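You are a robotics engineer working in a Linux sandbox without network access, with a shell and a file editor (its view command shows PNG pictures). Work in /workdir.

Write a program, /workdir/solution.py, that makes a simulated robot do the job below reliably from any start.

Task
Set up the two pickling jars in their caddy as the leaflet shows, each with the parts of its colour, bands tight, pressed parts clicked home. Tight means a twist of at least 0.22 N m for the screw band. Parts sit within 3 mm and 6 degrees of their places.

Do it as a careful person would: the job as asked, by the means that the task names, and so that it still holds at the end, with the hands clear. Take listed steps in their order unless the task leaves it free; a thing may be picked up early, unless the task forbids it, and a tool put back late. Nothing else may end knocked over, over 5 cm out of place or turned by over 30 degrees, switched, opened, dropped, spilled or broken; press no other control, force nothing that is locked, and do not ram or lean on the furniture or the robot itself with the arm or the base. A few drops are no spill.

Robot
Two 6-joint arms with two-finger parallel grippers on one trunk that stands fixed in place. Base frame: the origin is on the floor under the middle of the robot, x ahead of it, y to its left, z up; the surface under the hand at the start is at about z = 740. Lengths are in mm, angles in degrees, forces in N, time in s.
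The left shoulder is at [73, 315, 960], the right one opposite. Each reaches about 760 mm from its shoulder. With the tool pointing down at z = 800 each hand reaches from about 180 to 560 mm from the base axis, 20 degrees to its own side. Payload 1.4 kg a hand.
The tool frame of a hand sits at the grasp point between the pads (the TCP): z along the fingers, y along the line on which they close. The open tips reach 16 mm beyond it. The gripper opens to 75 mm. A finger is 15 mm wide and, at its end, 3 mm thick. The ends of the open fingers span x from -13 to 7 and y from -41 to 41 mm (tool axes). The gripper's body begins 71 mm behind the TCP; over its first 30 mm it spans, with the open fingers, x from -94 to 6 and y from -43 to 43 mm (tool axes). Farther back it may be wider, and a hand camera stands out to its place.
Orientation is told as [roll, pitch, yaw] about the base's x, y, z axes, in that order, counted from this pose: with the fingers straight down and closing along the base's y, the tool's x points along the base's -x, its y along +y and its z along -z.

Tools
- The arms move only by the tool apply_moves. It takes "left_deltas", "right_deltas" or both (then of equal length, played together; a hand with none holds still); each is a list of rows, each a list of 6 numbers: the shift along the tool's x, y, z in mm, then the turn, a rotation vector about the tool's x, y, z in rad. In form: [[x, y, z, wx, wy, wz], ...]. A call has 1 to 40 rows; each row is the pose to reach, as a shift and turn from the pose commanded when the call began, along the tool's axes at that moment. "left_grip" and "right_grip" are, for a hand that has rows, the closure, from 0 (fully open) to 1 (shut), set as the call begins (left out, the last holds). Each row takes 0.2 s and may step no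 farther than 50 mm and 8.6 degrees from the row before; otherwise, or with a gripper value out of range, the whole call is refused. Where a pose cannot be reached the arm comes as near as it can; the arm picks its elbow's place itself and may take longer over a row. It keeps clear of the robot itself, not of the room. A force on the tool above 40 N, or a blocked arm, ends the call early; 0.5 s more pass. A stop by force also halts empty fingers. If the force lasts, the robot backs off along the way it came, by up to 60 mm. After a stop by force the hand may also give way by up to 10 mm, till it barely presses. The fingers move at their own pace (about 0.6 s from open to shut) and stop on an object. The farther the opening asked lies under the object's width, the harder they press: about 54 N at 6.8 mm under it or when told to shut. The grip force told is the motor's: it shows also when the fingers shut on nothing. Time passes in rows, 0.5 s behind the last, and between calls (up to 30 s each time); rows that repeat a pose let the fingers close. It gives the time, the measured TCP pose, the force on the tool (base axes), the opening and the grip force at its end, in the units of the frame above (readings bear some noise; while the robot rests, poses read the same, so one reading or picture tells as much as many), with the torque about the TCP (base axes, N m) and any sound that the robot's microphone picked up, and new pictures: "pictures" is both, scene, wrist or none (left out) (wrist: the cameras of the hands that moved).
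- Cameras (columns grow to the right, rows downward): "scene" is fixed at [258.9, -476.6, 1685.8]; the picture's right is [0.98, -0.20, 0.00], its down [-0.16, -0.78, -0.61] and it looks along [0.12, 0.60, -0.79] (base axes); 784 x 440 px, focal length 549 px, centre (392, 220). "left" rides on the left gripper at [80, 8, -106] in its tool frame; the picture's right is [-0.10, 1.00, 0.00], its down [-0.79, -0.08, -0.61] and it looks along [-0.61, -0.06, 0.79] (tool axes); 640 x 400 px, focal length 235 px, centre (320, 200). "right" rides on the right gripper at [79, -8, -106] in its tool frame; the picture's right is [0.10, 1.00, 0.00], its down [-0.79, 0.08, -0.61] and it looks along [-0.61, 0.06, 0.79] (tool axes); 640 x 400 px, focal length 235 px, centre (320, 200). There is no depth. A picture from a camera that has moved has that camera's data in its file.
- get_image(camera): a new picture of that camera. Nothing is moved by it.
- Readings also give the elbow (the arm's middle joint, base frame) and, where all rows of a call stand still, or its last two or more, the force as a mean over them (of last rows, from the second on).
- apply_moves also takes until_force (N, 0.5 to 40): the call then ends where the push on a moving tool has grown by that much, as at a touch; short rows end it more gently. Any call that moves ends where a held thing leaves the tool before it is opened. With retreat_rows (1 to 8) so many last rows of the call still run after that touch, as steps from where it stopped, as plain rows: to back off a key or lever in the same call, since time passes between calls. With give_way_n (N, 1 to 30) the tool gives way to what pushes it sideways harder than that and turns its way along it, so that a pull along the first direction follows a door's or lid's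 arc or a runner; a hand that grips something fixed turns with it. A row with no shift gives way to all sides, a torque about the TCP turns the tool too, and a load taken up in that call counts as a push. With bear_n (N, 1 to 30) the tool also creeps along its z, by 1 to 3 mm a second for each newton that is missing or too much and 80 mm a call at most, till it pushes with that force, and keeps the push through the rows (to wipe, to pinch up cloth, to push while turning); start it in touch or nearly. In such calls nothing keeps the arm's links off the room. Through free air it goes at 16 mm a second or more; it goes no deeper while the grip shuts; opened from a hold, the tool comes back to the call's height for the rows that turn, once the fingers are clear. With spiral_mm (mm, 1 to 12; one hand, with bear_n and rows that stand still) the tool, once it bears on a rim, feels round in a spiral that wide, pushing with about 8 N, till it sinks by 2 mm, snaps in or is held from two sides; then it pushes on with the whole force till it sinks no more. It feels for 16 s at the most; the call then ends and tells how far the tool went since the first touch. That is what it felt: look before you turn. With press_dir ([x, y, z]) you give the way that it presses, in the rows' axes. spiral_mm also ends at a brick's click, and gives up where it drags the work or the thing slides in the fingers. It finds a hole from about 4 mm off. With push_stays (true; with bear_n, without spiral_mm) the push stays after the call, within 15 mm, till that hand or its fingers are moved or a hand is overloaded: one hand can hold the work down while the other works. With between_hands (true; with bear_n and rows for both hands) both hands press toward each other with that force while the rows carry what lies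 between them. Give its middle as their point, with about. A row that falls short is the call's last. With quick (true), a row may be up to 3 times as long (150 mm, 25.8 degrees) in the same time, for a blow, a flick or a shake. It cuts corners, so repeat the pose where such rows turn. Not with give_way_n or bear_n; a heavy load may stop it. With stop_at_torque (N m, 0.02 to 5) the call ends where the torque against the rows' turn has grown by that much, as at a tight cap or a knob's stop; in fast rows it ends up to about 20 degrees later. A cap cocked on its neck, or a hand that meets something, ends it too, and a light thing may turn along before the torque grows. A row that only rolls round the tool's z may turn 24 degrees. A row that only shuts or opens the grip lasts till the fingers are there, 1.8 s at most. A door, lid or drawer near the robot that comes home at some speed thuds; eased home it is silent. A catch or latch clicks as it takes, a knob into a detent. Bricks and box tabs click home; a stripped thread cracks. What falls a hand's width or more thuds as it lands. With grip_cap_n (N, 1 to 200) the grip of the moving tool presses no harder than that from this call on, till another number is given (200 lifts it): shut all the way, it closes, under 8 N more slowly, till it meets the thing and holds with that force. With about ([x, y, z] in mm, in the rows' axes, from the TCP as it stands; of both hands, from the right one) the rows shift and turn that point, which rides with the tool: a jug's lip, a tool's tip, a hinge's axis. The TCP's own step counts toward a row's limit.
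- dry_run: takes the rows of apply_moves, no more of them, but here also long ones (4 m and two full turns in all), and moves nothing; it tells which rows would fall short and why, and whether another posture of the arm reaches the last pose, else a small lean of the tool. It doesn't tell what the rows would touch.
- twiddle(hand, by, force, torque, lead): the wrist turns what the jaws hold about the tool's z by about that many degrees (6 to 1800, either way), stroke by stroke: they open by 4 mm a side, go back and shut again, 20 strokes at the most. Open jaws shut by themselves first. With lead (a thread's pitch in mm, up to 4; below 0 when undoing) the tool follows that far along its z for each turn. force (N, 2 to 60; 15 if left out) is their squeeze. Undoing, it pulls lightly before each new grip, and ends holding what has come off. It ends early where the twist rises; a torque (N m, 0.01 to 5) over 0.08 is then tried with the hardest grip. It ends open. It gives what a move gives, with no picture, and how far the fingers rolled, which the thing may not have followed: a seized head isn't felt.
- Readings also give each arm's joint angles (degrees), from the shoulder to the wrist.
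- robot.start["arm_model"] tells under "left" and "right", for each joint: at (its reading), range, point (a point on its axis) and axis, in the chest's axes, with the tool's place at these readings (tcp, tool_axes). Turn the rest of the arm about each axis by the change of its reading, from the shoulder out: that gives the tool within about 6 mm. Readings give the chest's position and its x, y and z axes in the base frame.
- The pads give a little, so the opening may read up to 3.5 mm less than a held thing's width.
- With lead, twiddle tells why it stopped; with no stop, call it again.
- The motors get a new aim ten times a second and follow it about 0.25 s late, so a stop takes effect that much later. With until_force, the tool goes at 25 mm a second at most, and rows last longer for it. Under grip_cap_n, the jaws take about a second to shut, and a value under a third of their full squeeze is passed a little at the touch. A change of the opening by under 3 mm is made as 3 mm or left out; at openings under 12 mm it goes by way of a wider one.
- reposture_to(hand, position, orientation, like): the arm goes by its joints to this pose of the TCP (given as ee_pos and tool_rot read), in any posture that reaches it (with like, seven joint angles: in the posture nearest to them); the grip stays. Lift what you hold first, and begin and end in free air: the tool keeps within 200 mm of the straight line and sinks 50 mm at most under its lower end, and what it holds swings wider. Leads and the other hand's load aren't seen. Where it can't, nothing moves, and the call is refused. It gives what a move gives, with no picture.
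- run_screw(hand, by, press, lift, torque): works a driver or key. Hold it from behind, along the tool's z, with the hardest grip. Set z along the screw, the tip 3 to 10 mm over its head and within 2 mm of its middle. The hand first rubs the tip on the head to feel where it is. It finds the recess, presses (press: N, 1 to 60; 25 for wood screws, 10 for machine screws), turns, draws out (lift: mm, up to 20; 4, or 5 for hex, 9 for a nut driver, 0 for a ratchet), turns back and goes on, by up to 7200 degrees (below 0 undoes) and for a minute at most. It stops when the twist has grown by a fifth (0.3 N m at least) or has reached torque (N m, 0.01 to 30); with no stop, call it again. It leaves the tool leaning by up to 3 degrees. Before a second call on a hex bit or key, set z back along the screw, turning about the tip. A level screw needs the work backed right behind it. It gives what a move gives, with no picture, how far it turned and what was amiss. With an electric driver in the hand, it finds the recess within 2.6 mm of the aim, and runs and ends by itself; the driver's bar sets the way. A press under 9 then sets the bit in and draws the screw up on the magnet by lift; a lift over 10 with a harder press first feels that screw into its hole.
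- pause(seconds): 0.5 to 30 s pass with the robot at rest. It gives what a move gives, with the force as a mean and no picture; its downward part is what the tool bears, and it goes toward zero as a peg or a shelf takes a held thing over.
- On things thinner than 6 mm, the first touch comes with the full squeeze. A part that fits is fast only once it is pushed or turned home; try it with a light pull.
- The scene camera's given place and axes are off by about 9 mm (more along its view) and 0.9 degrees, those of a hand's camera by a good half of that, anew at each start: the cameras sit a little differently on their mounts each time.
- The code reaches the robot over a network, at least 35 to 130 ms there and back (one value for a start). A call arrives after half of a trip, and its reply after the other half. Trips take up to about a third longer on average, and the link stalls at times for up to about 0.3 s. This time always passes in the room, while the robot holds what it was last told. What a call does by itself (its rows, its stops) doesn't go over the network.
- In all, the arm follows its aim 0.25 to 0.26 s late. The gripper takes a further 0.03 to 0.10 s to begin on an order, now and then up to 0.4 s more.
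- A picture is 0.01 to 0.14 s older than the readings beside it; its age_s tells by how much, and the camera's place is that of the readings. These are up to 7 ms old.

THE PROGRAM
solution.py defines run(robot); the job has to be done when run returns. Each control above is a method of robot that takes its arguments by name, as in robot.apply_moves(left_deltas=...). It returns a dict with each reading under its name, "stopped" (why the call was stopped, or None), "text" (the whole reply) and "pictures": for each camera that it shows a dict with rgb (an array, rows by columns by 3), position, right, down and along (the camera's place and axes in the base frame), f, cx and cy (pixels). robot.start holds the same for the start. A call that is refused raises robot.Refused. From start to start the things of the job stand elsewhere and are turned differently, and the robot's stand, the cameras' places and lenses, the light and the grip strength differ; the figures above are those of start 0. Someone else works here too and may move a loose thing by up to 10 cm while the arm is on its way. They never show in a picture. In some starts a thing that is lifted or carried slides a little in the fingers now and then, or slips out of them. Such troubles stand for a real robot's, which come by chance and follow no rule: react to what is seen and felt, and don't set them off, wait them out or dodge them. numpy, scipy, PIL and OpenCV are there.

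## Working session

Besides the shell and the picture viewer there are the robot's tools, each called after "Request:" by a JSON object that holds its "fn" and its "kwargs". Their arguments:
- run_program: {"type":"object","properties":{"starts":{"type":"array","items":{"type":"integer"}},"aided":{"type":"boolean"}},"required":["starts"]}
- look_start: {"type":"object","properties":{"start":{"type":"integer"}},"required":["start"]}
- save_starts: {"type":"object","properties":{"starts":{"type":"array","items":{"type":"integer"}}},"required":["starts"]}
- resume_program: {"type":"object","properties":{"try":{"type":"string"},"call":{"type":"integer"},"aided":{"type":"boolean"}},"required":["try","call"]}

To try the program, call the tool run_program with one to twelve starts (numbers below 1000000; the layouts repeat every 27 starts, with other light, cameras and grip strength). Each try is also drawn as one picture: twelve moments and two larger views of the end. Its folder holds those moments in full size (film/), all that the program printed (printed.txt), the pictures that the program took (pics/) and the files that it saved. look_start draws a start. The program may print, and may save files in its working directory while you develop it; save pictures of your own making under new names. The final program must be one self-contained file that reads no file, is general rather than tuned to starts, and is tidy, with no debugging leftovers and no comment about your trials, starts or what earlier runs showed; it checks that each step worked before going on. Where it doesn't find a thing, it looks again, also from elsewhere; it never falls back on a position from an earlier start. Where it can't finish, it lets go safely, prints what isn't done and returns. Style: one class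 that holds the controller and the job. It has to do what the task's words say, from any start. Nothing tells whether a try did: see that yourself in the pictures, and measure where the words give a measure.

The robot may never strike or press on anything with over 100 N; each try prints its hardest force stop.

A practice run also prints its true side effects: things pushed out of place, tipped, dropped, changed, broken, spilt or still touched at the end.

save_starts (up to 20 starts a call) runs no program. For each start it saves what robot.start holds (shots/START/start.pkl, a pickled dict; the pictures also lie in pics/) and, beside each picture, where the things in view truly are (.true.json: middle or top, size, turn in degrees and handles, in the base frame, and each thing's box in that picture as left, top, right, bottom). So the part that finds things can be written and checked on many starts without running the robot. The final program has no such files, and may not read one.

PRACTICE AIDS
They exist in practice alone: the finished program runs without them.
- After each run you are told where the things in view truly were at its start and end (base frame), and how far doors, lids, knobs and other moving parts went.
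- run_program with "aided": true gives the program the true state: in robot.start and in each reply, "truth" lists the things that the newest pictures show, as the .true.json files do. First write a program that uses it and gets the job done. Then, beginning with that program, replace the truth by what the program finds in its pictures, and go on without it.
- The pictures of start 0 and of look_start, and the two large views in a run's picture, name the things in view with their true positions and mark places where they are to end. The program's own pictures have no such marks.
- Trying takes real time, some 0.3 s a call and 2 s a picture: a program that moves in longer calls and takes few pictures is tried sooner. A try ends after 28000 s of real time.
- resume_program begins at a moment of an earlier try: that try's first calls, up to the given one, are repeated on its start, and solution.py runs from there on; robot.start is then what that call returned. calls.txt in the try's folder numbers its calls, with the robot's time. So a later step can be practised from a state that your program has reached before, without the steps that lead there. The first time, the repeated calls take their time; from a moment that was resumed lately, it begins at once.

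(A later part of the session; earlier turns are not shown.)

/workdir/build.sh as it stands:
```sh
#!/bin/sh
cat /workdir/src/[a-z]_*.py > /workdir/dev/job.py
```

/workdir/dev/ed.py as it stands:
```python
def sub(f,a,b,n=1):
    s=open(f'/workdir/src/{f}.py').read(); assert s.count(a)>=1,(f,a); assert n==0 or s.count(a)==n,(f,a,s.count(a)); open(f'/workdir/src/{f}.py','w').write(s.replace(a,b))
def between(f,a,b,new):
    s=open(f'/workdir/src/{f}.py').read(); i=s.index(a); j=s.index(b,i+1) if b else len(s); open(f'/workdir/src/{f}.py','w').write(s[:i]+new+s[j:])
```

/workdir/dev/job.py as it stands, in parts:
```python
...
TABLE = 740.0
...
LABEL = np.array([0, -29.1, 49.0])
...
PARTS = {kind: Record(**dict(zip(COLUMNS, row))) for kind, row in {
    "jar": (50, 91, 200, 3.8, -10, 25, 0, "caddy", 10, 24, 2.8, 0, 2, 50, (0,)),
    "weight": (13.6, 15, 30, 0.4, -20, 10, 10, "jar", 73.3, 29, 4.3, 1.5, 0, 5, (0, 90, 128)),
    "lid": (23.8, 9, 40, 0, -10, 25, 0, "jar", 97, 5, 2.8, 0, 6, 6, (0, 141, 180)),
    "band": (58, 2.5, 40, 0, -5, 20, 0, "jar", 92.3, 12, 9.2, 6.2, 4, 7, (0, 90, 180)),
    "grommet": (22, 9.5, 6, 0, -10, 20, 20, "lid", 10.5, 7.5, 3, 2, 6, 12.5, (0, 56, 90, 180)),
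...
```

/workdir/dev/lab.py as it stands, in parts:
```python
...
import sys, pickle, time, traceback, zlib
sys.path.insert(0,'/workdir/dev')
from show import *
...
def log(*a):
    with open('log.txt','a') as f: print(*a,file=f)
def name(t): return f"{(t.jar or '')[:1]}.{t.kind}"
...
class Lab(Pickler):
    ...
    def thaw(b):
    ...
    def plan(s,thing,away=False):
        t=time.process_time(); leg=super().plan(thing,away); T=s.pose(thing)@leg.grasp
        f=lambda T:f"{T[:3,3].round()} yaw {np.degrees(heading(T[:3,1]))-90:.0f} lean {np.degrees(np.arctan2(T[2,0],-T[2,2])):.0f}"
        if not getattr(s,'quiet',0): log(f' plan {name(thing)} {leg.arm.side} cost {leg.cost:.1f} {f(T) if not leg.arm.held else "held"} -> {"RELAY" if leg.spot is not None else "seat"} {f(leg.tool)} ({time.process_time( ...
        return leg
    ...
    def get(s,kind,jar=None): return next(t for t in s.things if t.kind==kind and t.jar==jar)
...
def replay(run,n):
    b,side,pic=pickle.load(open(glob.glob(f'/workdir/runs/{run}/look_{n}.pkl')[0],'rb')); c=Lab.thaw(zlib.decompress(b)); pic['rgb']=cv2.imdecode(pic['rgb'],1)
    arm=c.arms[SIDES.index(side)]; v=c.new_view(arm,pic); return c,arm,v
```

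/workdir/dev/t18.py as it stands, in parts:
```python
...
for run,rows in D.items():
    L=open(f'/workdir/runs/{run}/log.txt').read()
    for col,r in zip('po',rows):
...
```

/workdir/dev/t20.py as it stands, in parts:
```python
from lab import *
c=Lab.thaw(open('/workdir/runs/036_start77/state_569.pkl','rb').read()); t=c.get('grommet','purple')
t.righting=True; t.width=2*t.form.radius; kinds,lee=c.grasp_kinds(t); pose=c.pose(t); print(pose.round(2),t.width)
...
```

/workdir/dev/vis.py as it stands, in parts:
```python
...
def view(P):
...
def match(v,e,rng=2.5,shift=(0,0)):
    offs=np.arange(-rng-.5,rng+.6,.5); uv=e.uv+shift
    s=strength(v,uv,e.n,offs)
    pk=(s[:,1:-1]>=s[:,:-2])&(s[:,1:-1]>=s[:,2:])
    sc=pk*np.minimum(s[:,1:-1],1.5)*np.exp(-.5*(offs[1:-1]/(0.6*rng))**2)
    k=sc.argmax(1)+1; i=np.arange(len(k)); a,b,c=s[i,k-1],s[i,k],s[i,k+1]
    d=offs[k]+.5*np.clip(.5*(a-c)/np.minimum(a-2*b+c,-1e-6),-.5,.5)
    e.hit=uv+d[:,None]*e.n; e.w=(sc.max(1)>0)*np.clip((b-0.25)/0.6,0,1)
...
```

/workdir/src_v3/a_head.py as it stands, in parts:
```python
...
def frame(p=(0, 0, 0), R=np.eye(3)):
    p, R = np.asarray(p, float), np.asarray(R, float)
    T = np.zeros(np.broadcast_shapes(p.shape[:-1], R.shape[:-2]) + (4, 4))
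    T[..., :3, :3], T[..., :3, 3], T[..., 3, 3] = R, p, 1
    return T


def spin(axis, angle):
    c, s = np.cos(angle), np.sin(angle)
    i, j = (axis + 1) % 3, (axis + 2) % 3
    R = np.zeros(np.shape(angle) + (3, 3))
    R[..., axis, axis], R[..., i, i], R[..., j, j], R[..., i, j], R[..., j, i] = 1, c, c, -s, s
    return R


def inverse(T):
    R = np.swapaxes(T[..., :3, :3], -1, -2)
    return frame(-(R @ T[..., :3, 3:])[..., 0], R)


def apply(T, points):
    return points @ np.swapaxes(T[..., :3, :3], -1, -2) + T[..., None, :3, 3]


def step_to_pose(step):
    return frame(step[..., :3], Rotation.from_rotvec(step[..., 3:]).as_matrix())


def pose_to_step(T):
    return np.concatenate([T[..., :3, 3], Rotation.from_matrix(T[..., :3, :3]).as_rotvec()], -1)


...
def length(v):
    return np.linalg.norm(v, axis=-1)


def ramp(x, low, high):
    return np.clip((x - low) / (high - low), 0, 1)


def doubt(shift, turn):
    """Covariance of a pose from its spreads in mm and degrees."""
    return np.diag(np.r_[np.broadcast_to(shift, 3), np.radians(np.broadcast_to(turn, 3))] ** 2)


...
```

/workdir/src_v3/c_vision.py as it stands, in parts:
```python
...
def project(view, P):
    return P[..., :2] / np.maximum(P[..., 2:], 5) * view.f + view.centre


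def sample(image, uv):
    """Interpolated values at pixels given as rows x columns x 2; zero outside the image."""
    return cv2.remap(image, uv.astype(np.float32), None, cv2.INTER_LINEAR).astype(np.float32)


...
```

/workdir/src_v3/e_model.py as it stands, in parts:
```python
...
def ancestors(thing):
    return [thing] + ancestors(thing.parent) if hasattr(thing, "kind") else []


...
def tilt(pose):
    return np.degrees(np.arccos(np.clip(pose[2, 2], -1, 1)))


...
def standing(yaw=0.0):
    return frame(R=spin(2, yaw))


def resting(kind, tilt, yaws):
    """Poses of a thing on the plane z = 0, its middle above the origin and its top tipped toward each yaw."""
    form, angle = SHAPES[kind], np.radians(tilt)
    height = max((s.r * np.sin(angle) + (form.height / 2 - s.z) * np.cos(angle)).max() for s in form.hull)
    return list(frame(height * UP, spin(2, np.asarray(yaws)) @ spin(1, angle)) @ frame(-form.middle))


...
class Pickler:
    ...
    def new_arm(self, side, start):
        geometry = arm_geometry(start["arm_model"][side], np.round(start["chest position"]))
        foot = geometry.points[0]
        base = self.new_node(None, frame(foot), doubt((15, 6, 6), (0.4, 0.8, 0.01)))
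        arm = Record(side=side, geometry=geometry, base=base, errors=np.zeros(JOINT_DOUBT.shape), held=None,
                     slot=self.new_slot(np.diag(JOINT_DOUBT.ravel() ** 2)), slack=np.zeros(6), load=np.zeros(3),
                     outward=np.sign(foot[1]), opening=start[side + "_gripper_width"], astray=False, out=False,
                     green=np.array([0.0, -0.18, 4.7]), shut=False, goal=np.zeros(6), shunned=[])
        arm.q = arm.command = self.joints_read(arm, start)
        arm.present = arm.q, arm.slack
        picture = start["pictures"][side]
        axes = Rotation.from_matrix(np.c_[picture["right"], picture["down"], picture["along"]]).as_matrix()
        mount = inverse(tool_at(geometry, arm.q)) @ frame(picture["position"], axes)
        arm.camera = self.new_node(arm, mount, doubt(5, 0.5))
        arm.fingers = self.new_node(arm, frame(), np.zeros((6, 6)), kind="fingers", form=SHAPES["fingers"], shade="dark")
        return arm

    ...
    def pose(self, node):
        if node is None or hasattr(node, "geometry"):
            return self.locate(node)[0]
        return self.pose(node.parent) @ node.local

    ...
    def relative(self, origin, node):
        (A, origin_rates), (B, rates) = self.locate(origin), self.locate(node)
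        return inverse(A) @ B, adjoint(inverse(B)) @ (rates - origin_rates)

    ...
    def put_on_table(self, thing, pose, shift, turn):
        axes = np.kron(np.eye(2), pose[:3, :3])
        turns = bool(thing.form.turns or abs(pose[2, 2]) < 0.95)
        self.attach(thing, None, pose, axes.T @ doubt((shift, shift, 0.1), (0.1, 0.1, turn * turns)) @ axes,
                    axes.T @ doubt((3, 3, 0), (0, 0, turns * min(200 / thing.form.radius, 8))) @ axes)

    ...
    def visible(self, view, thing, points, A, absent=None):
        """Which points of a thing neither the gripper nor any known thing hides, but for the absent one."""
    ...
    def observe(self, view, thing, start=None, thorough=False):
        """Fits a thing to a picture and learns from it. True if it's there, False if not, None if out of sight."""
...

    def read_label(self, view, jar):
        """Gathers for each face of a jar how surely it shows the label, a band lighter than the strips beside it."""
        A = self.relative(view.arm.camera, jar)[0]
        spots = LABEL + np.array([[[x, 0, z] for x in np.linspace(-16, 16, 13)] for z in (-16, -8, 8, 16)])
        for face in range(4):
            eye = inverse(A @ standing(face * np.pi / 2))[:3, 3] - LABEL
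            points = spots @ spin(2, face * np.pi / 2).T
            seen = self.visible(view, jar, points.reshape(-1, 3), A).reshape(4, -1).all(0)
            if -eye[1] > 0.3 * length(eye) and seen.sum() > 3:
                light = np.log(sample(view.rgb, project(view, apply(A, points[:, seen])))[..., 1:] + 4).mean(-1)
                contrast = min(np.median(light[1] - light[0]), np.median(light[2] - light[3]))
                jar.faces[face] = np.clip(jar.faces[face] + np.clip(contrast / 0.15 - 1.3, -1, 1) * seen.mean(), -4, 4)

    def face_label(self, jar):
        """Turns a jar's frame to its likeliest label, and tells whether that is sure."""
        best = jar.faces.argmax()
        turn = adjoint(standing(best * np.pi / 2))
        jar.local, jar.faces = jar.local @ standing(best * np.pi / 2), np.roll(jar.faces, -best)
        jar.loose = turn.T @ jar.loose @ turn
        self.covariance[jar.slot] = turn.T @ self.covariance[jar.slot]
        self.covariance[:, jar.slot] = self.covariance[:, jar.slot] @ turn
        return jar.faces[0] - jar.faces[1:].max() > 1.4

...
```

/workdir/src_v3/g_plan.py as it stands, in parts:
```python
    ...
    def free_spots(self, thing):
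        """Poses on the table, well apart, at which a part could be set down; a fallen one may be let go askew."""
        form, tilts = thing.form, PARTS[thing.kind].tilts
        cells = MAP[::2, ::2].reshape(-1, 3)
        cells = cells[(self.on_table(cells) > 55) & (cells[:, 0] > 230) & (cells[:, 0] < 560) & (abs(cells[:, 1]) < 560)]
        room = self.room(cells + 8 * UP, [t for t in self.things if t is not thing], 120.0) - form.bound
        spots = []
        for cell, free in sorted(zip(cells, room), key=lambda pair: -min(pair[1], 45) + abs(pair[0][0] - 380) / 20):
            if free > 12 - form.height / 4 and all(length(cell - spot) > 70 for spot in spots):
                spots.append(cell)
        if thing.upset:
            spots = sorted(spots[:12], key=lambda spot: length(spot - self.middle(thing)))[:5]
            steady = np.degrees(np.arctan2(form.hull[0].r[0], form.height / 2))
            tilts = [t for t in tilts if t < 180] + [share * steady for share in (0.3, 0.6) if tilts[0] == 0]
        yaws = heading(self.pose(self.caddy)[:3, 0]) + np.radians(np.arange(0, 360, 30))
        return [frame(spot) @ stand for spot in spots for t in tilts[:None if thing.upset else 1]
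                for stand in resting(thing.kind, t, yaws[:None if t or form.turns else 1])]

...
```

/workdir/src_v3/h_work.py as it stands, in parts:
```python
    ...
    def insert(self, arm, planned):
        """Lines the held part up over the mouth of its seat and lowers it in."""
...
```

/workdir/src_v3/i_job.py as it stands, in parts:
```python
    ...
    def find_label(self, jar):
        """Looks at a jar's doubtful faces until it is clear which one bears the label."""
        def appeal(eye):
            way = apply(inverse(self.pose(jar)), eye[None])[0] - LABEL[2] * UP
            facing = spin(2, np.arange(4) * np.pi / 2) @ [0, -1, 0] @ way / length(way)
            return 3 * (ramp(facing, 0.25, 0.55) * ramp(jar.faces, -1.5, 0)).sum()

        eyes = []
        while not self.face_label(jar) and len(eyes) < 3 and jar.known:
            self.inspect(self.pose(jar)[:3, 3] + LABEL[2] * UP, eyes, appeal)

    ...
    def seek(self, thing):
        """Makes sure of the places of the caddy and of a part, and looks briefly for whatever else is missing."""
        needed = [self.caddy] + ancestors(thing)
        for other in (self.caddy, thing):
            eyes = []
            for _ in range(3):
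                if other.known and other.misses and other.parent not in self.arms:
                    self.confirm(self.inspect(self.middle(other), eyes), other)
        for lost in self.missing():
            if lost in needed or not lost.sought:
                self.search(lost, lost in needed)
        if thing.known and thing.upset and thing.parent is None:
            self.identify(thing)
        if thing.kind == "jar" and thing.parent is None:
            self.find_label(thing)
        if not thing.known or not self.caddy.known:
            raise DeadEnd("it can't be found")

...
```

```bash
cd /workdir/dev && cat > /tmp/e1.py <<'EOF'
import sys; sys.path.insert(0,'/workdir/dev')
from ed import *
sub('e_model','astray=False, out=False','astray=True, out=False')
between('e_model','    def read_label','    def face_label','''    def read_label(self, view, jar):
        """Gathers for each face of a jar how surely it shows the label, a band lighter than the strips beside it."""
        A = self.relative(view.arm.camera, jar)[0]
        spots = LABEL + np.array([[[x, 0, z] for x in np.linspace(-16, 16, 13)] for z in range(-20, 21, 4)])
        for face in range(4):
            eye = inverse(A @ standing(face * np.pi / 2))[:3, 3] - LABEL
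            points = spots @ spin(2, face * np.pi / 2).T
            seen = self.visible(view, jar, points.reshape(-1, 3), A).reshape(11, -1)[1::2].all(0)
            if -eye[1] > 0.3 * length(eye) and seen.sum() > 3:
                light = np.log(sample(view.rgb, project(view, apply(A, points[:, seen])))[..., 1:] + 4).mean(-1)
                contrast = np.minimum(np.median(light[2:5] - light[:3], 1), np.median(light[6:9] - light[8:], 1)).max()
                weight = seen.mean() * ramp(jar.fitted.support, 0.35, 0.6)
                jar.faces[face] = np.clip(jar.faces[face] + weight * np.clip((contrast - 0.27) / 0.12, -1, 2), -4, 4)

''')
sub('i_job','len(eyes) < 3 and jar.known','len(eyes) < 6 and jar.known')
sub('i_job','if thing.kind == "jar" and thing.parent is None:','if thing.kind == "jar" and thing.parent not in self.arms:')
sub('g_plan','''            tilts = [t for t in tilts if t < 180] + [share * steady for share in (0.3, 0.6) if tilts[0] == 0]''',
'''            tilts = [t for t in tilts if t < 180] + [share * steady for share in (0.3, 0.6, 0.85) if tilts[0] == 0]
            tilts += [100] * int(tilt(self.pose(thing)) > 125)''')
EOF
python3 /tmp/e1.py && ../build.sh && cat > t24.py <<'EOF'
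# plan-only righting test: kinds x stances at a few places
from lab import *
import sys
b=open('/workdir/runs/036_start77/state_569.pkl','rb').read(); Lab.quiet=True
c=Lab.thaw(b); print([ (name(t),t.done) for t in c.things if t.kind in PARTS]); print(c.pose(c.caddy)[:3,3])
t=c.get('grommet','purple'); t.upset=False; S=[s[:3,3] for s in c.free_spots(t)]; print(np.round(S)[:8])
for kind in sys.argv[1:]:
  for tl in PARTS[kind].tilts[1:]:
    out=[]
    for k,yaw in ((0,0),(1,90),(2,200),(3,300)):
        c=Lab.thaw(b); t=c.get(kind,'purple' if kind!='tamper' else None); t.done=t.fast=False
        for o in c.things:
            if o is not t and t in ancestors(o): o.parent=None; o.local=frame((2000,0,740))
        if t not in c.order: c.order.append(t)
        c.put_on_table(t,frame([*S[k][:2],TABLE])@resting(kind,tl,[np.radians(yaw)])[0],2,2); t.upset=True
        leg=c.plan(t); out.append(f"{leg.cost:5.1f}->{'seat' if leg.spot is None else round(tilt(leg.spot))}{'' if leg.reached else '!'}")
    print(kind,tl,*out,flush=True)
EOF
(python3 t24.py weight lid band tamper > /tmp/o1.txt 2>&1 &) ; python3 t24.py grommet airlock bell cap; sleep 20; cat /tmp/o1.txt
```

```text
[('p.jar', True), ('o.jar', True), ('p.weight', True), ('o.weight', True), ('p.lid', True), ('o.lid', True), ('p.band', True), ('o.band', True), ('p.grommet', False), ('o.grommet', True), ('p.airlock', False), ('o.airlock', False), ('p.bell', False), ('o.bell', False), ('p.cap', False), ('o.cap', False), ('.tamper', False)]
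[ 548.32 -110.3   739.99]
[[ 380. -540.  740.]
 [ 380. -440.  740.]
 [ 380. -360.  740.]
 [ 380.  -40.  740.]
 [ 380.  100.  740.]
 [ 380.  180.  740.]
 [ 380.  260.  740.]
 [ 380.  340.  740.]]
grommet 56   2.8->seat   4.8->seat   6.4->0   3.1->seat
grommet 90  10.3->seat   5.8->seat  10.4->10  12.0->seat
grommet 180  24.5->100  24.7->100  24.9->100  24.6->100
airlock 180  24.2->100  24.0->90  24.0->90  24.4->100
bell 90   0.4->seat   8.1->seat  10.3->0   1.0->seat
bell 180  24.5->100  24.6->100  24.8->100  24.5->100
cap 90   0.4->seat  11.5->0  10.8->21   1.0->seat
cap 180  24.5->100  24.4->100  24.6->100  24.5->100
[('p.jar', True), ('o.jar', True), ('p.weight', True), ('o.weight', True), ('p.lid', True), ('o.lid', True), ('p.band', True), ('o.band', True), ('p.grommet', False), ('o.grommet', True), ('p.airlock', False), ('o.airlock', False), ('p.bell', False), ('o.bell', False), ('p.cap', False), ('o.cap', False), ('.tamper', False)]
[ 548.32 -110.3   739.99]
[[ 380. -540.  740.]
 [ 380. -440.  740.]
 [ 380. -360.  740.]
 [ 380.  -40.  740.]
 [ 380.  100.  740.]
 [ 380.  180.  740.]
 [ 380.  260.  740.]
 [ 380.  340.  740.]]
weight 90  12.6->32  11.7->0  11.1->16  12.3->32
weight 128  20.6->90  17.2->46  17.0->46  19.9->46
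lid 141  22.3->100  18.8->55  18.7->55  22.3->100
lid 180  24.5->100  24.4->100  24.6->100  24.7->100
band 90  13.1->seat  10.8->0  11.3->23  10.7->seat
band 180  24.1->90  24.1->90  24.2->90  24.7->90
tamper 90  13.1->9   4.2->seat  11.9->0  15.2->9
```

```bash
cd /workdir/dev && sed -i 's/int(tilt(self.pose(thing)) > 125)/int(tilt(self.pose(thing)) > 160)/' ../src/g_plan.py && ../build.sh; grep -E "look|MISHAP|plan|DONE" ../runs/036_start74/log.txt | sed -n 1,60p | cut -c1-170
```

```text
   look 30:
 plan o.jar right cost 6.9 [ 571. -216.  848.] yaw 43 lean -20 -> RELAY [ 379. -536.  848.] yaw -76 lean -20 (16.9s)
   look 34: p.cap!(27,0.63,0.28)
   look 37: o.jar(286,0.76,0.48)
   look 47: o.jar(282,0.76,0.48)
 plan o.jar right cost 6.4 held -> RELAY [ 380. -538.  850.] yaw -75 lean -21 (10.0s)
   look 50: o.jar(288,0.93,0.43)
   look 60: o.jar(258,0.86,0.47)
 plan o.jar right cost 1.0 [ 378. -542.  848.] yaw 3 lean -20 -> seat [445.  28. 858.] yaw -1 lean -20 (0.1s)
   look 63:
   look 65: o.jar!(226,0.84,0.31)
   look 71: o.jar(220,0.94,0.37)
 plan o.jar right cost 0.5 held -> seat [445.  28. 859.] yaw 1 lean -20 (0.0s)
   look 74: o.jar(219,0.86,0.37) o.airlock!(81,0.63,0.30) off [ 2.3 -0.1 30.2] tilt 0.7
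   look 78: o.jar(219,0.82,0.42) o.airlock!(82,0.62,0.33) off [ 1.  -1.1 25.4] tilt 0.1
   look 83: o.jar(217,0.81,0.40) o.airlock!(81,0.60,0.33) .block!(13,0.72,0.30) off [ 2.1 -0.7 33.1] tilt 0.5
   look 85: o.jar(218,0.84,0.39) off [ 1.  -0.1 27. ] tilt 0.2
   look 90: o.jar(218,0.80,0.42) o.airlock!(80,0.59,0.31) off [ 1.3 -0.6 26.4] tilt 0.1
   look 103: o.jar(218,0.78,0.39) off [ 0.8 -1.  24.2] tilt 0.1
   look 106: o.jar(218,0.78,0.39) off [ 0.  -0.3 26. ] tilt 0.0
   look 120: o.jar(218,0.80,0.37) off [ 2.7 -3.  28.8] tilt 0.4
   look 125: o.jar(218,0.81,0.41) off [ 1.  -1.9 28.7] tilt 0.3
   look 128: o.jar(218,0.79,0.38) off [-0.3 -1.3 26.9] tilt 0.0
   look 142: o.jar(218,0.76,0.40) off [ 2.1  0.3 26.3] tilt 0.0
   look 157: o.jar(218,0.78,0.36) off [-0.  -0.8 30.4] tilt 0.4
   look 159: o.jar(219,0.76,0.39) off [-0.6  0.9 25.6] tilt 0.0
MISHAP [165] o.jar: it doesn't go in ['g', 'insert']
 plan o.jar right cost 3.6 held -> seat [444.  30. 858.] yaw 0 lean -21 (0.0s)
   look 171: o.jar(221,0.83,0.34) .block!(13,0.75,0.26) off [ 0.1 -2.1 43.7] tilt 0.4
   look 178: o.jar(221,0.76,0.33) off [ 2.5  0.  26.2] tilt 0.3
   look 183: o.jar(221,0.79,0.35) off [ 0.6 -0.2 27.9] tilt 0.2
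   look 195: o.jar(220,0.75,0.31) off [ 0.8 -0.1 25.7] tilt 0.1
   look 206: o.jar(220,0.74,0.28) off [-0.1 -1.4 25.9] tilt 0.0
   look 218: o.jar(220,0.70,0.34) off [ 2.1 -0.3 26. ] tilt 0.2
   look 230: o.jar(220,0.72,0.29) off [-1.9  1.2 24.8] tilt 0.3
   look 235: o.jar!(220,0.72,0.25) off [ 0.2 -0.6 30.5] tilt 0.5
MISHAP [235] o.jar: it isn't seen where it was ['g', 'insert', 'line_up', 'sight']
 plan o.jar right cost 5.6 held -> RELAY [316.  -2. 848.] yaw 30 lean -21 (10.3s)
   look 241: o.jar(220,0.85,0.27) .tamper!(130,0.62,0.07)
   look 250: o.jar!(207,0.65,0.33)
 plan o.jar left cost 0.2 [306.  -5. 848.] yaw -24 lean -15 -> seat [444.  31. 859.] yaw -46 lean -15 (0.1s)
   look 254:
   look 257: o.jar(269,0.95,0.51) o.airlock!(13,0.21,0.31)
   look 263: o.jar(274,0.98,0.56)
 plan o.jar left cost 0.2 held -> seat [445.  31. 858.] yaw -46 lean -15 (0.0s)
   look 265: o.jar(274,0.86,0.52) off [-0.   0.4 44.6] tilt 0.4
   look 271: o.jar(272,0.86,0.50) off [-2.3 -0.7 27.3] tilt 0.3
   look 276: o.jar(272,0.86,0.53) off [-0.9 -1.1 26.3] tilt 0.3
   look 279: o.jar(272,0.85,0.51) off [-0.4 -0.5 26.1] tilt 0.2
   look 290: o.jar(206,0.99,0.58)
 DONE o.jar [ 0.2 -0.1  0.2] tilt 0.3 [ 1.8 -4.  -4.   0. ]
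 plan p.jar left cost 7.9 [567.  96. 848.] yaw -5 lean -30 -> RELAY [319.   5. 848.] yaw -76 lean -30 (18.1s)
   look 293:
   look 295: p.jar(337,0.93,0.52)
   look 301: p.jar(346,0.90,0.53)
 plan p.jar left cost 7.1 held -> RELAY [319.   5. 847.] yaw -76 lean -30 (9.8s)
   look 303: p.jar(340,0.98,0.49)
   look 312: p.jar(307,0.98,0.53)
 plan p.jar right cost 1.2 [323.  -3. 848.] yaw -240 lean -10 -> seat [ 444. -105.  858.] yaw -31 lean -10 (0.1s)
   look 316:
```

```bash
cd /workdir/runs && for d in 035_* 036_*; do echo -n "$d: "; awk '/DONE .\.jar/{n++} n>=2{exit} /look/' $d/log.txt | grep -oE '[po]\.jar!?\([0-9]+,[0-9.]+,[0-9.]+\)' | sed -E 's/\.jar//; s/\([0-9]+,[0-9.]+,0?/ /; s/\)//; s/ //' | tr '\n' ' ' | cut -c1-260; echo; done
```

```text
035_start65: o.49 o.51 o.54 o.56 o.56 o.61 p.67 p.63 p.67 p.68 p.71 p.72 p.72 p.68 

035_start66: p.54 p.64 p.68 p.67 p.66 p.66 p.63 p.74 o.44 o.54 o.54 o.62 o.63 o.62 o.68 o.39 o.48 o.50 o.50 o.53 o.66 

035_start67: p.59 p.60 p.61 p.63 p.65 p.64 p.66 p.67 o.64 o.70 o.57 o.65 o.74 

035_start68: o.56 o.59 o.53 o.58 o.58 o.58 o.78 p.58 p.61 p.66 p.60 p.61 p.60 p.70 

035_start70: o.52 o.51 o.55 o.55 o.65 p.49 p.46 p.60 p.58 p.70 

035_start71: p.57 p.65 p.67 p.67 p.83 o.49 o.59 o.59 o.58 o.70 

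036_start66: o.44 o.50 o.52 o.55 o.51 o.54 o.55 o.56 o.54 o.55 o.58 o.57 o.57 o.55 o.61 p.50 p.60 p.57 p.61 p.63 p.63 p.62 p.72 

036_start72: p.51 p.59 p.51 p.52 p.69 o.54 o.58 o.58 o.60 o.67 

036_start73: p.43 p.48 p.47 p.44 p.50 o.37 o.38 o.38 o.43 o.58 

036_start74: o.48 o.48 o.43 o.47 o!.31 o.37 o.37 o.42 o.40 o.39 o.42 o.39 o.39 o.37 o.41 o.38 o.40 o.36 o.39 o.34 o.33 o.35 o.31 o.28 o.34 o.29 o!.25 o.27 o!.33 o.51 o.56 o.52 o.50 o.53 o.51 o.58 p.52 p.53 p.49 p.53 p.62 p.63 p.59 p.57 p.56 p.58 

036_start75: o!.33 p.50 p.60 p.61 o!.24 p.55 o!.25 p.72 p.56 p.59 p.62 p.56 p.58 p.58 p.58 p.57 p.60 p.54 p.59 p.56 p.53 p.57 p.58 p.56 p.56 p.55 p.66 o.55 o.60 o.71 o.76 o.69 o.72 o.78 

036_start76: p!.39 o.52 o.60 o.54 o.55 o.56 o.52 o.72 p.42 p.46 p.50 p.54 p.55 p.54 p.52 p.57 p.60 p.58 

036_start77: o!.48 o.61 o.70 o.58 o.60 o.75 p.60 p.61 p.65 p.67 p.68 p.71 

036_start78: p.52 p.54 p.58 p.57 p.56 p.54 p.53 p.48 p.46 p.67 o.57 o.59 o.50 o.57 o.56 o.63 
```

```bash
cd /workdir/dev && W=620 python3 zoom.py o.jar 75 036_start74:65 036_start74:74 036_start74:265; grep -m12 -E "look" ../runs/036_start73/log.txt | cut -c1-150
```

```text
   look 31:
   look 34: p.jar(279,0.67,0.43)
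   look 40: p.jar(285,0.62,0.48)
   look 43: p.jar(280,0.83,0.47) off [ 5.1  4.  47. ] tilt 0.8
   look 49: p.jar(281,0.85,0.44) off [ 0.1  0.  27.5] tilt 0.2
   look 61: p.jar(209,0.90,0.50)
   look 65:
   look 67: o.jar(274,0.88,0.37)
   look 72: o.jar(273,0.98,0.38)
   look 74: o.jar(278,0.98,0.38) off [-0.2 -2.1 47.3] tilt 0.4
   look 80: o.jar(273,0.98,0.43) off [-0.5 -0.5 25. ] tilt 0.2
   look 89: o.jar(221,0.99,0.58)
```

View /workdir/v/a.png

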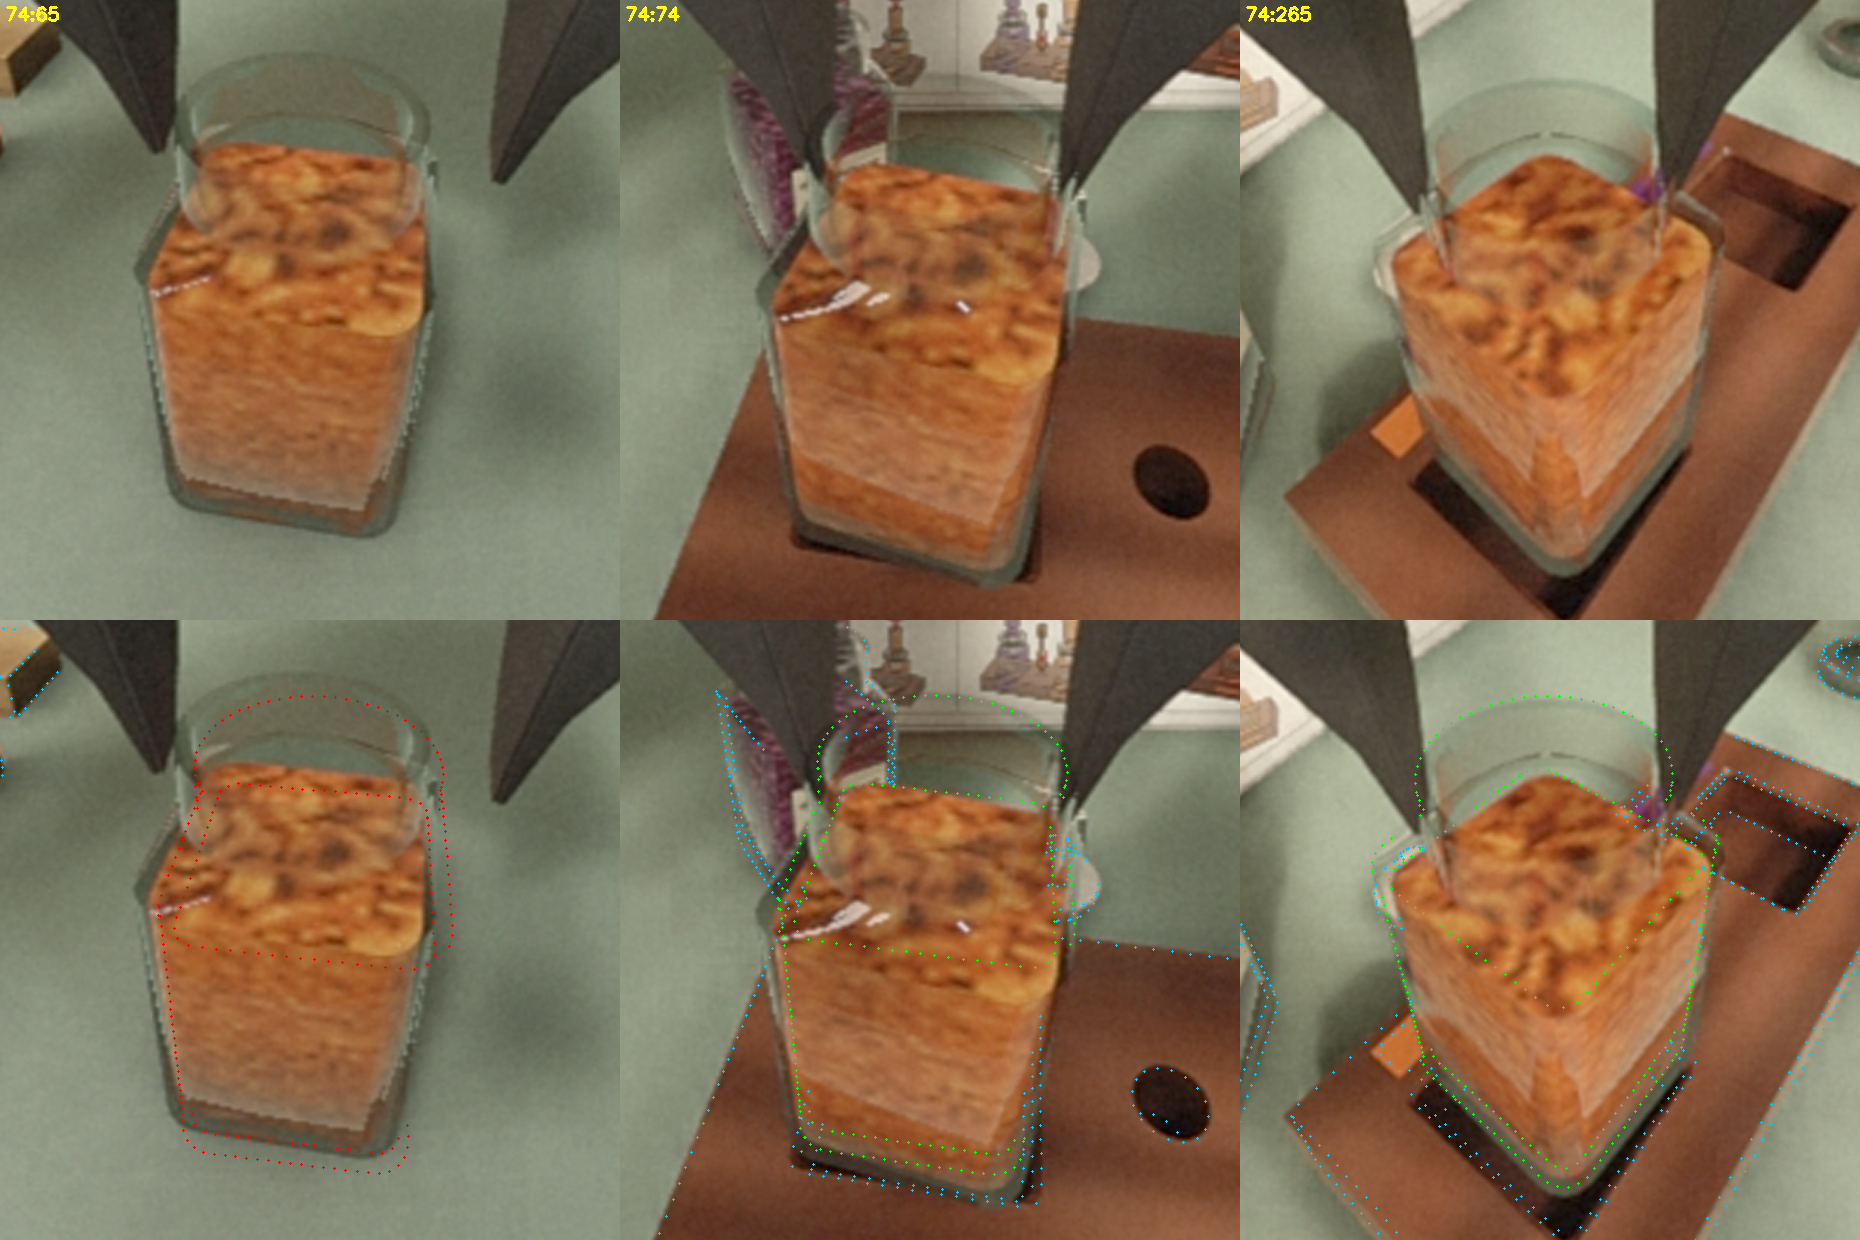

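```bash
cd /workdir/dev && cat > t25.py <<'EOF'
# jar fits: normal vs annealed
from lab import *
import sys,re
rng=np.random.default_rng(1)
for run in sys.argv[1:]:
    L=open(f'/workdir/runs/{run}/log.txt').read().split('\n'); todo=[]; k=0
    for l in L:
        if re.match(r' DONE .\.jar',l): k+=1
        if k==2: break
        m=re.match(r'   look (\d+):.* ([po]\.jar)!?\((\d+),[\d.]+,([\d.]+)\)',l)
        if m and int(m[3])>150: todo.append((m[1],m[2]))
    for n,nm in todo[:14]:
        c,arm,v=replay(run,n); t=next(t for t in c.things if name(t)==nm)
        c.observe(v,t); f0=t.fitted
        E=f0.A; vis=lambda p,A:c.visible(v,t,p,A); C=doubt(4,(2.5,2.5,5)); best=f0; t0=time.time(); s=[]
        for scale in (1,.5,.25):
            F=[fit(v,t.form,t.shade,best.A@step_to_pose(s*scale),E,C,vis,k%2==0 and scale==1) for k,s in enumerate(rng.multivariate_normal(np.zeros(6),C,30))]; best=max([f for f in F if f]+[best],key=lambda f:f.merit); s.append(round(best.support,2))
        d=pose_to_step(inverse(E)@best.A); print(run[-2:],n,nm[0],'H' if t.parent in c.arms else 'T' if t.parent is None else 'C',round(f0.support,2),*s,d[:3].round(1),np.degrees(d[3:]).round(1),round(time.time()-t0,1),flush=True)
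EOF
(python3 t25.py 036_start73 036_start74 036_start75 036_start76 > /tmp/o1.txt 2>&1 &) ; python3 t25.py 035_start65 035_start66 035_start70 036_start78 036_start72; sleep 15; cat /tmp/o1.txt
```

```text
65 34 o T 0.49 0.53 0.54 0.55 [-0.5  0.3  1. ] [0.9 1.7 0.6] 0.9
65 44 o H 0.51 0.52 0.57 0.58 [-0.9  2.5 -0.8] [ 1.6  0.2 -1.5] 0.9
65 46 o H 0.54 0.64 0.64 0.64 [ 3.3 -0.2  1. ] [ 0.1 -1.9 -0.1] 1.1
65 51 o H 0.56 0.59 0.61 0.62 [ 2.2 -0.1  1.2] [ 0.3 -0.8  0.3] 1.2
65 53 o H 0.55 0.59 0.62 0.66 [ 5.7 -0.4  1.6] [ 0.1 -3.9 -0.2] 1.2
65 62 o C 0.64 0.64 0.65 0.69 [-0.4 -0.2  0.4] [-0.1  0.7  0.1] 1.1
65 72 p T 0.67 0.73 0.73 0.73 [-0.5  0.6 -0. ] [0.5 0.4 0.8] 1.0
65 82 p H 0.63 0.63 0.66 0.73 [-0.1  2.  -0.4] [1.8 0.2 0. ] 1.0
65 85 p H 0.67 0.7 0.7 0.71 [-0.6 -2.6  1.4] [-0.8  0.4  1.6] 1.2
65 90 p H 0.68 0.68 0.68 0.69 [ 0.  -0.2  0.7] [ 0.5 -0.  -0.2] 1.2
65 95 p H 0.71 0.71 0.71 0.72 [ 0.  -0.1 -0.1] [-0.1 -0.1 -0.3] 1.2
65 100 p H 0.71 0.71 0.71 0.74 [-0.2  0.6 -0.3] [ 0.1  0.  -0.4] 1.2
65 105 p H 0.72 0.74 0.74 0.74 [-0.   0.3  0.1] [ 0.6 -0.1 -0.5] 1.2
65 114 p C 0.75 0.79 0.79 0.79 [-0.9  0.5 -0.2] [0.2 0.6 0.7] 1.1
66 53 p T 0.6 0.6 0.67 0.7 [-0.3 -0.5  1.1] [ 0.5 -1.1 -0.8] 0.9
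66 60 p H 0.63 0.7 0.71 0.71 [0.3 0.  0.9] [ 0.2 -1.7  0.6] 0.9
66 62 p H 0.68 0.68 0.68 0.68 [0.  0.4 0.3] [ 0.4 -0.1 -0.1] 1.0
66 66 p H 0.67 0.67 0.67 0.68 [-0.   0.3  0.4] [ 0.3 -0.3  0.2] 1.1
66 71 p H 0.66 0.66 0.66 0.66 [0.1 0.5 0. ] [ 0.4 -0.1  0.3] 1.1
66 73 p H 0.65 0.65 0.67 0.68 [-0.3 -0.1  0.9] [ 0.  -0.2 -0.1] 1.0
66 77 p H 0.64 0.66 0.66 0.66 [-4.3  0.  -2.3] [0.3 3.7 0.2] 1.1
66 88 p C 0.71 0.72 0.75 0.76 [0.5 0.3 0.4] [ 0.4 -1.   0.2] 1.0
66 100 o T 0.44 0.44 0.49 0.5 [-0.3  0.3 -0.3] [0.2 0.9 1.3] 0.9
66 106 o H 0.55 0.64 0.64 0.64 [-0.4 -0.3  1.7] [-0.  -0.4  0.5] 0.9
66 109 o H 0.53 0.54 0.57 0.62 [-1.4 -0.6  1.2] [-0.5  0.5 -0.9] 1.0
66 115 o H 0.61 0.61 0.66 0.69 [-2.  -0.1  1.2] [0.  0.9 0.2] 1.0
66 117 o H 0.63 0.66 0.66 0.67 [-2.1 -0.5  1.1] [-0.2  1.   0.3] 1.0
66 121 o H 0.61 0.62 0.62 0.63 [-0.3 -0.1  0.8] [ 0.1 -0.2 -0.2] 1.0
70 38 o T 0.56 0.67 0.73 0.73 [1.7 0.6 0.4] [ 1.2 -1.6 -0.8] 0.9
70 44 o H 0.52 0.69 0.71 0.71 [-0.1 -0.2  1.3] [ 1.6 -0.5 -0.5] 0.9
70 46 o H 0.53 0.64 0.65 0.66 [-0.4 -0.5  2. ] [ 1.6 -0.9 -1.5] 1.1
70 52 o H 0.54 0.67 0.67 0.68 [-0.2 -0.5  1.5] [ 1.2 -0.4 -0.2] 1.1
70 61 o C 0.67 0.67 0.67 0.69 [ 0.1  0.1 -0.1] [ 0.1 -0.2  0.1] 1.0
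70 66 p T 0.48 0.57 0.58 0.58 [-1.  -0.   1.1] [1.4 1.9 0.6] 0.9
70 72 p H 0.47 0.6 0.6 0.61 [ 0.3 -0.8  1.2] [ 0.7  0.7 -1.8] 0.9
70 74 p H 0.57 0.64 0.64 0.65 [ 0.1 -0.4  0.9] [ 0.7  0.8 -0.4] 1.0
70 79 p H 0.58 0.63 0.63 0.64 [ 0.2 -0.5  1.2] [ 0.8  0.9 -0. ] 1.0
70 88 p C 0.7 0.7 0.71 0.71 [0.  0.1 0.1] [ 0.1  0.  -0.3] 1.1
78 31 p T 0.52 0.63 0.63 0.63 [-1.4  1.6  1.2] [-1.  -0.5  2.7] 0.7
78 34 p T 0.54 0.64 0.68 0.72 [-3.1  4.7  1.4] [0.1 0.  2.5] 0.8
78 40 p H 0.58 0.58 0.61 0.66 [-0.9  0.4  0.3] [ 1.4 -0.1  7.8] 0.8
78 42 p H 0.57 0.62 0.62 0.63 [0.5 3.6 1.1] [ 1.9  2.2 -1.2] 0.8
78 51 p T 0.56 0.69 0.7 0.7 [-1.7  3.5  3.3] [-0.6 -0.7  4.8] 0.8
78 58 p T 0.54 0.57 0.57 0.59 [ 1.5 -6.1  2.7] [-2.6 -0.5 -0.1] 0.8
78 64 p H 0.53 0.53 0.57 0.62 [0.3 0.1 0.8] [ 1.9 -0.1 -0.7] 0.8
78 66 p H 0.48 0.53 0.58 0.58 [ 1.1 -1.3  1.6] [ 1.5 -0.4  0.4] 1.0
78 73 p H 0.46 0.55 0.57 0.58 [ 1.5 -0.5  1.5] [ 2.1 -0.7  0.1] 0.9
78 84 p C 0.67 0.69 0.69 0.69 [ 0.2 -0.1  0.1] [-0.  -0.1 -0.1] 0.9
78 90 o T 0.56 0.64 0.7 0.7 [-0.1 -0.9  2.6] [2.2 1.5 0.2] 0.9
78 95 o H 0.58 0.58 0.64 0.66 [ 0.3 -0.7  2.2] [2.  1.2 0.1] 0.9
78 97 o H 0.5 0.55 0.55 0.58 [ 0.6 -1.3  1.7] [ 1.1  0.4 -0. ] 1.1
78 103 o H 0.57 0.57 0.68 0.68 [ 0.1 -1.1  1.5] [ 0.9  0.4 -0.2] 1.0
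72 34 p T 0.51 0.58 0.58 0.63 [-0.3 -0.6  0.3] [ 1.3  0.9 -0.6] 1.1
72 40 p H 0.59 0.62 0.63 0.63 [ 0.2  1.  -1.1] [2.  0.5 1.6] 0.9
72 42 p H 0.51 0.56 0.58 0.61 [-0.1  0.9 -0.9] [2.1 0.8 1.7] 1.0
72 46 p H 0.52 0.59 0.59 0.59 [ 0.3 -2.1  0.3] [-0.1  0.5  0.8] 1.0
72 57 p C 0.63 0.63 0.72 0.72 [-0.9 -1.1  0.3] [0.2 1.3 0.5] 1.1
72 66 o T 0.53 0.66 0.66 0.7 [ 0.3 -0.3  1.4] [ 1.4 -1.2 -1.7] 0.8
72 72 o H 0.6 0.69 0.69 0.69 [1.8 0.  1.2] [ 1.5 -2.  -1.2] 0.8
72 74 o H 0.58 0.69 0.71 0.71 [-0.3 -0.4  1.9] [ 1.6 -0.7 -1.2] 1.1
72 78 o H 0.59 0.7 0.7 0.71 [-0.4 -0.2  1.7] [ 1.7 -0.6 -1.7] 1.0
72 87 o C 0.68 0.68 0.77 0.78 [0.1 0.3 0.9] [ 0.6 -0.4 -0. ] 1.0
73 34 p T 0.44 0.44 0.46 0.49 [ 5.  -2.7  0. ] [-1.7 -1.6  7.1] 1.0
73 40 p H 0.48 0.48 0.51 0.59 [-0.  -0.2  0.9] [0.  2.3 1.2] 1.0
73 43 p H 0.47 0.53 0.53 0.55 [ 3.4 -0.9  0.9] [-0.7 -1.6  1.1] 1.1
73 49 p H 0.44 0.58 0.58 0.58 [ 4.9 -1.4  1.3] [-1.2 -2.4  0.3] 1.1
73 61 p C 0.58 0.58 0.59 0.6 [-0.3  0.   0. ] [0.  0.5 0.2] 1.1
73 67 o T 0.41 0.44 0.49 0.49 [ 0.2 -0.3  2. ] [-2.4  1.3 -0.6] 1.0
73 72 o H 0.38 0.44 0.46 0.47 [0.5 0.5 2.8] [-2.2  2.1  0.4] 0.9
73 74 o H 0.4 0.48 0.48 0.51 [0.2 0.1 0.1] [0.8 1.3 0.1] 1.1
73 80 o H 0.43 0.57 0.57 0.59 [0.6 0.7 3.5] [-2.3  2.1 -0.3] 1.1
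73 89 o C 0.58 0.58 0.58 0.61 [0.  0.3 1.8] [-1.1  1.3  0.1] 1.0
74 37 o T 0.43 0.59 0.61 0.64 [ 3.3 -0.   9.2] [-0.3  1.7 -1.8] 0.9
74 47 o H 0.49 0.59 0.62 0.64 [5.9 2.  6.9] [-0.4  1.5  0.3] 0.9
74 50 o H 0.43 0.61 0.61 0.61 [0.5 0.3 1.1] [ 1.   0.8 -0.9] 1.0
74 60 o T 0.47 0.7 0.7 0.7 [5.6 0.4 8.6] [-1.5  1.2 -2.7] 0.9
74 65 o T 0.31 0.58 0.58 0.58 [ 2.8 -1.3  5.9] [ 1.   1.6 -3.8] 0.9
74 71 o H 0.37 0.52 0.55 0.59 [-1.5  7.4  8. ] [-3.3  0.  -3.8] 0.8
74 74 o H 0.37 0.56 0.56 0.6 [-0.9  8.8  5.9] [-1.9 -0.1 -7. ] 1.0
74 78 o H 0.44 0.52 0.54 0.62 [-0.6  8.4  6.1] [-2.  -0.4 -6.1] 1.0
74 83 o H 0.41 0.54 0.57 0.57 [0.5 2.  0.1] [ 0.8  0.3 -8.2] 1.1
74 85 o H 0.39 0.6 0.61 0.65 [-0.7  8.4  6.2] [-2.3 -0.4 -5.8] 1.1
74 90 o H 0.42 0.6 0.6 0.65 [-1.   8.7  6.4] [-2.3 -0.3 -5.7] 1.0
74 103 o H 0.4 0.52 0.58 0.62 [-1.3  8.7  6.4] [-2.4 -0.1 -5.9] 1.0
74 106 o H 0.4 0.6 0.63 0.66 [-0.8  8.3  6. ] [-2.3 -0.5 -6.5] 1.0
74 120 o H 0.37 0.5 0.51 0.53 [1.2 5.2 3.9] [-2.5 -2.7  0.1] 1.0
75 63 p T 0.56 0.65 0.68 0.71 [-0.3 -0.8  1.7] [1.2 1.2 0.2] 0.9
75 73 p H 0.6 0.7 0.7 0.7 [ 0.  -0.2  0.7] [ 0.3  0.2 -0.3] 0.9
75 90 p T 0.7 0.7 0.76 0.76 [-0.9  0.2  0.9] [-0.9  0.7 -0.6] 0.9
75 95 p H 0.57 0.62 0.66 0.76 [-2.1 -4.4 -0.7] [-3.2  1.1 -2.3] 0.8
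75 97 p H 0.6 0.64 0.64 0.67 [-0.2 -0.3 -1.2] [ 0.7 -0.2 -0.8] 0.9
75 103 p H 0.62 0.62 0.62 0.65 [ 0.2 -0.1 -1.5] [ 3.  -0.3  0.2] 1.0
75 107 p H 0.55 0.61 0.65 0.65 [-0.  -0.6 -0.2] [-0.4  0.1  0.9] 0.9
75 121 p H 0.58 0.6 0.6 0.6 [0.3 0.3 0.3] [ 0.1 -0.3  0.1] 1.0
75 125 p H 0.58 0.6 0.6 0.6 [-0.3 -1.2 -0.6] [ 0.2 -0.4  0.9] 1.0
75 136 p H 0.58 0.58 0.59 0.62 [ 2.3  2.7 -3.5] [ 2.2 -1.6  1.2] 1.0
75 141 p H 0.57 0.58 0.59 0.63 [ 0.3  0.7 -4.1] [ 0.9 -0.5 -1.2] 0.9
75 145 p H 0.6 0.6 0.6 0.6 [0. 0. 0.] [0. 0. 0.] 0.9
75 150 p H 0.54 0.59 0.6 0.64 [-3.2 -5.2 -1.6] [-3.2  2.2 -0.6] 0.9
75 164 p H 0.6 0.64 0.64 0.64 [-0.5 -0.1 -0.3] [ 0.3  0.1 -0.6] 0.9
76 38 o T 0.52 0.59 0.63 0.66 [-1.3  1.2  3.3] [ 0.6 -1.4 -2. ] 0.8
76 44 o H 0.6 0.68 0.68 0.69 [-0.8  1.5  3.1] [ 1.1 -2.1 -0. ] 0.8
76 47 o H 0.54 0.55 0.57 0.57 [-5.4 -1.9  5. ] [-1.9  0.7 -1.7] 0.9
76 53 o H 0.55 0.63 0.63 0.63 [-0.8  1.2  3.1] [ 0.2 -2.2 -0.7] 0.9
76 58 o H 0.56 0.66 0.66 0.66 [-5.3 -1.5  4.8] [-1.2  0.2 -1.7] 0.9
76 61 o H 0.52 0.6 0.6 0.62 [-5.  -1.6  4.6] [-1.5  0.1 -2.3] 0.9
76 72 o C 0.76 0.76 0.76 0.76 [0. 0. 0.] [0. 0. 0.] 0.9
76 78 p T 0.43 0.46 0.48 0.52 [ 3.2 -7.2 -3. ] [-3.6 -1.5 -1.4] 0.8
76 84 p H 0.46 0.49 0.51 0.51 [ 0.2 -0.1 -0.5] [0.5 1.7 0.2] 0.8
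76 86 p H 0.51 0.57 0.57 0.57 [ 0.1 -1.9 -1.2] [-0.9 -0.  -0.5] 0.9
76 95 p T 0.55 0.64 0.64 0.65 [-0.1  0.1  1. ] [-1.2 -0.5  0.6] 0.7
76 101 p T 0.5 0.54 0.59 0.62 [-0.5  0.5  0.9] [ 2.3  1.4 -0.2] 0.8
76 106 p H 0.48 0.56 0.56 0.58 [-0.8  0.3  0.2] [2.  1.6 1. ] 0.9
76 108 p H 0.51 0.61 0.62 0.64 [ 0.7 -1.7  1.1] [ 0.9 -0.3  0.3] 0.9
```

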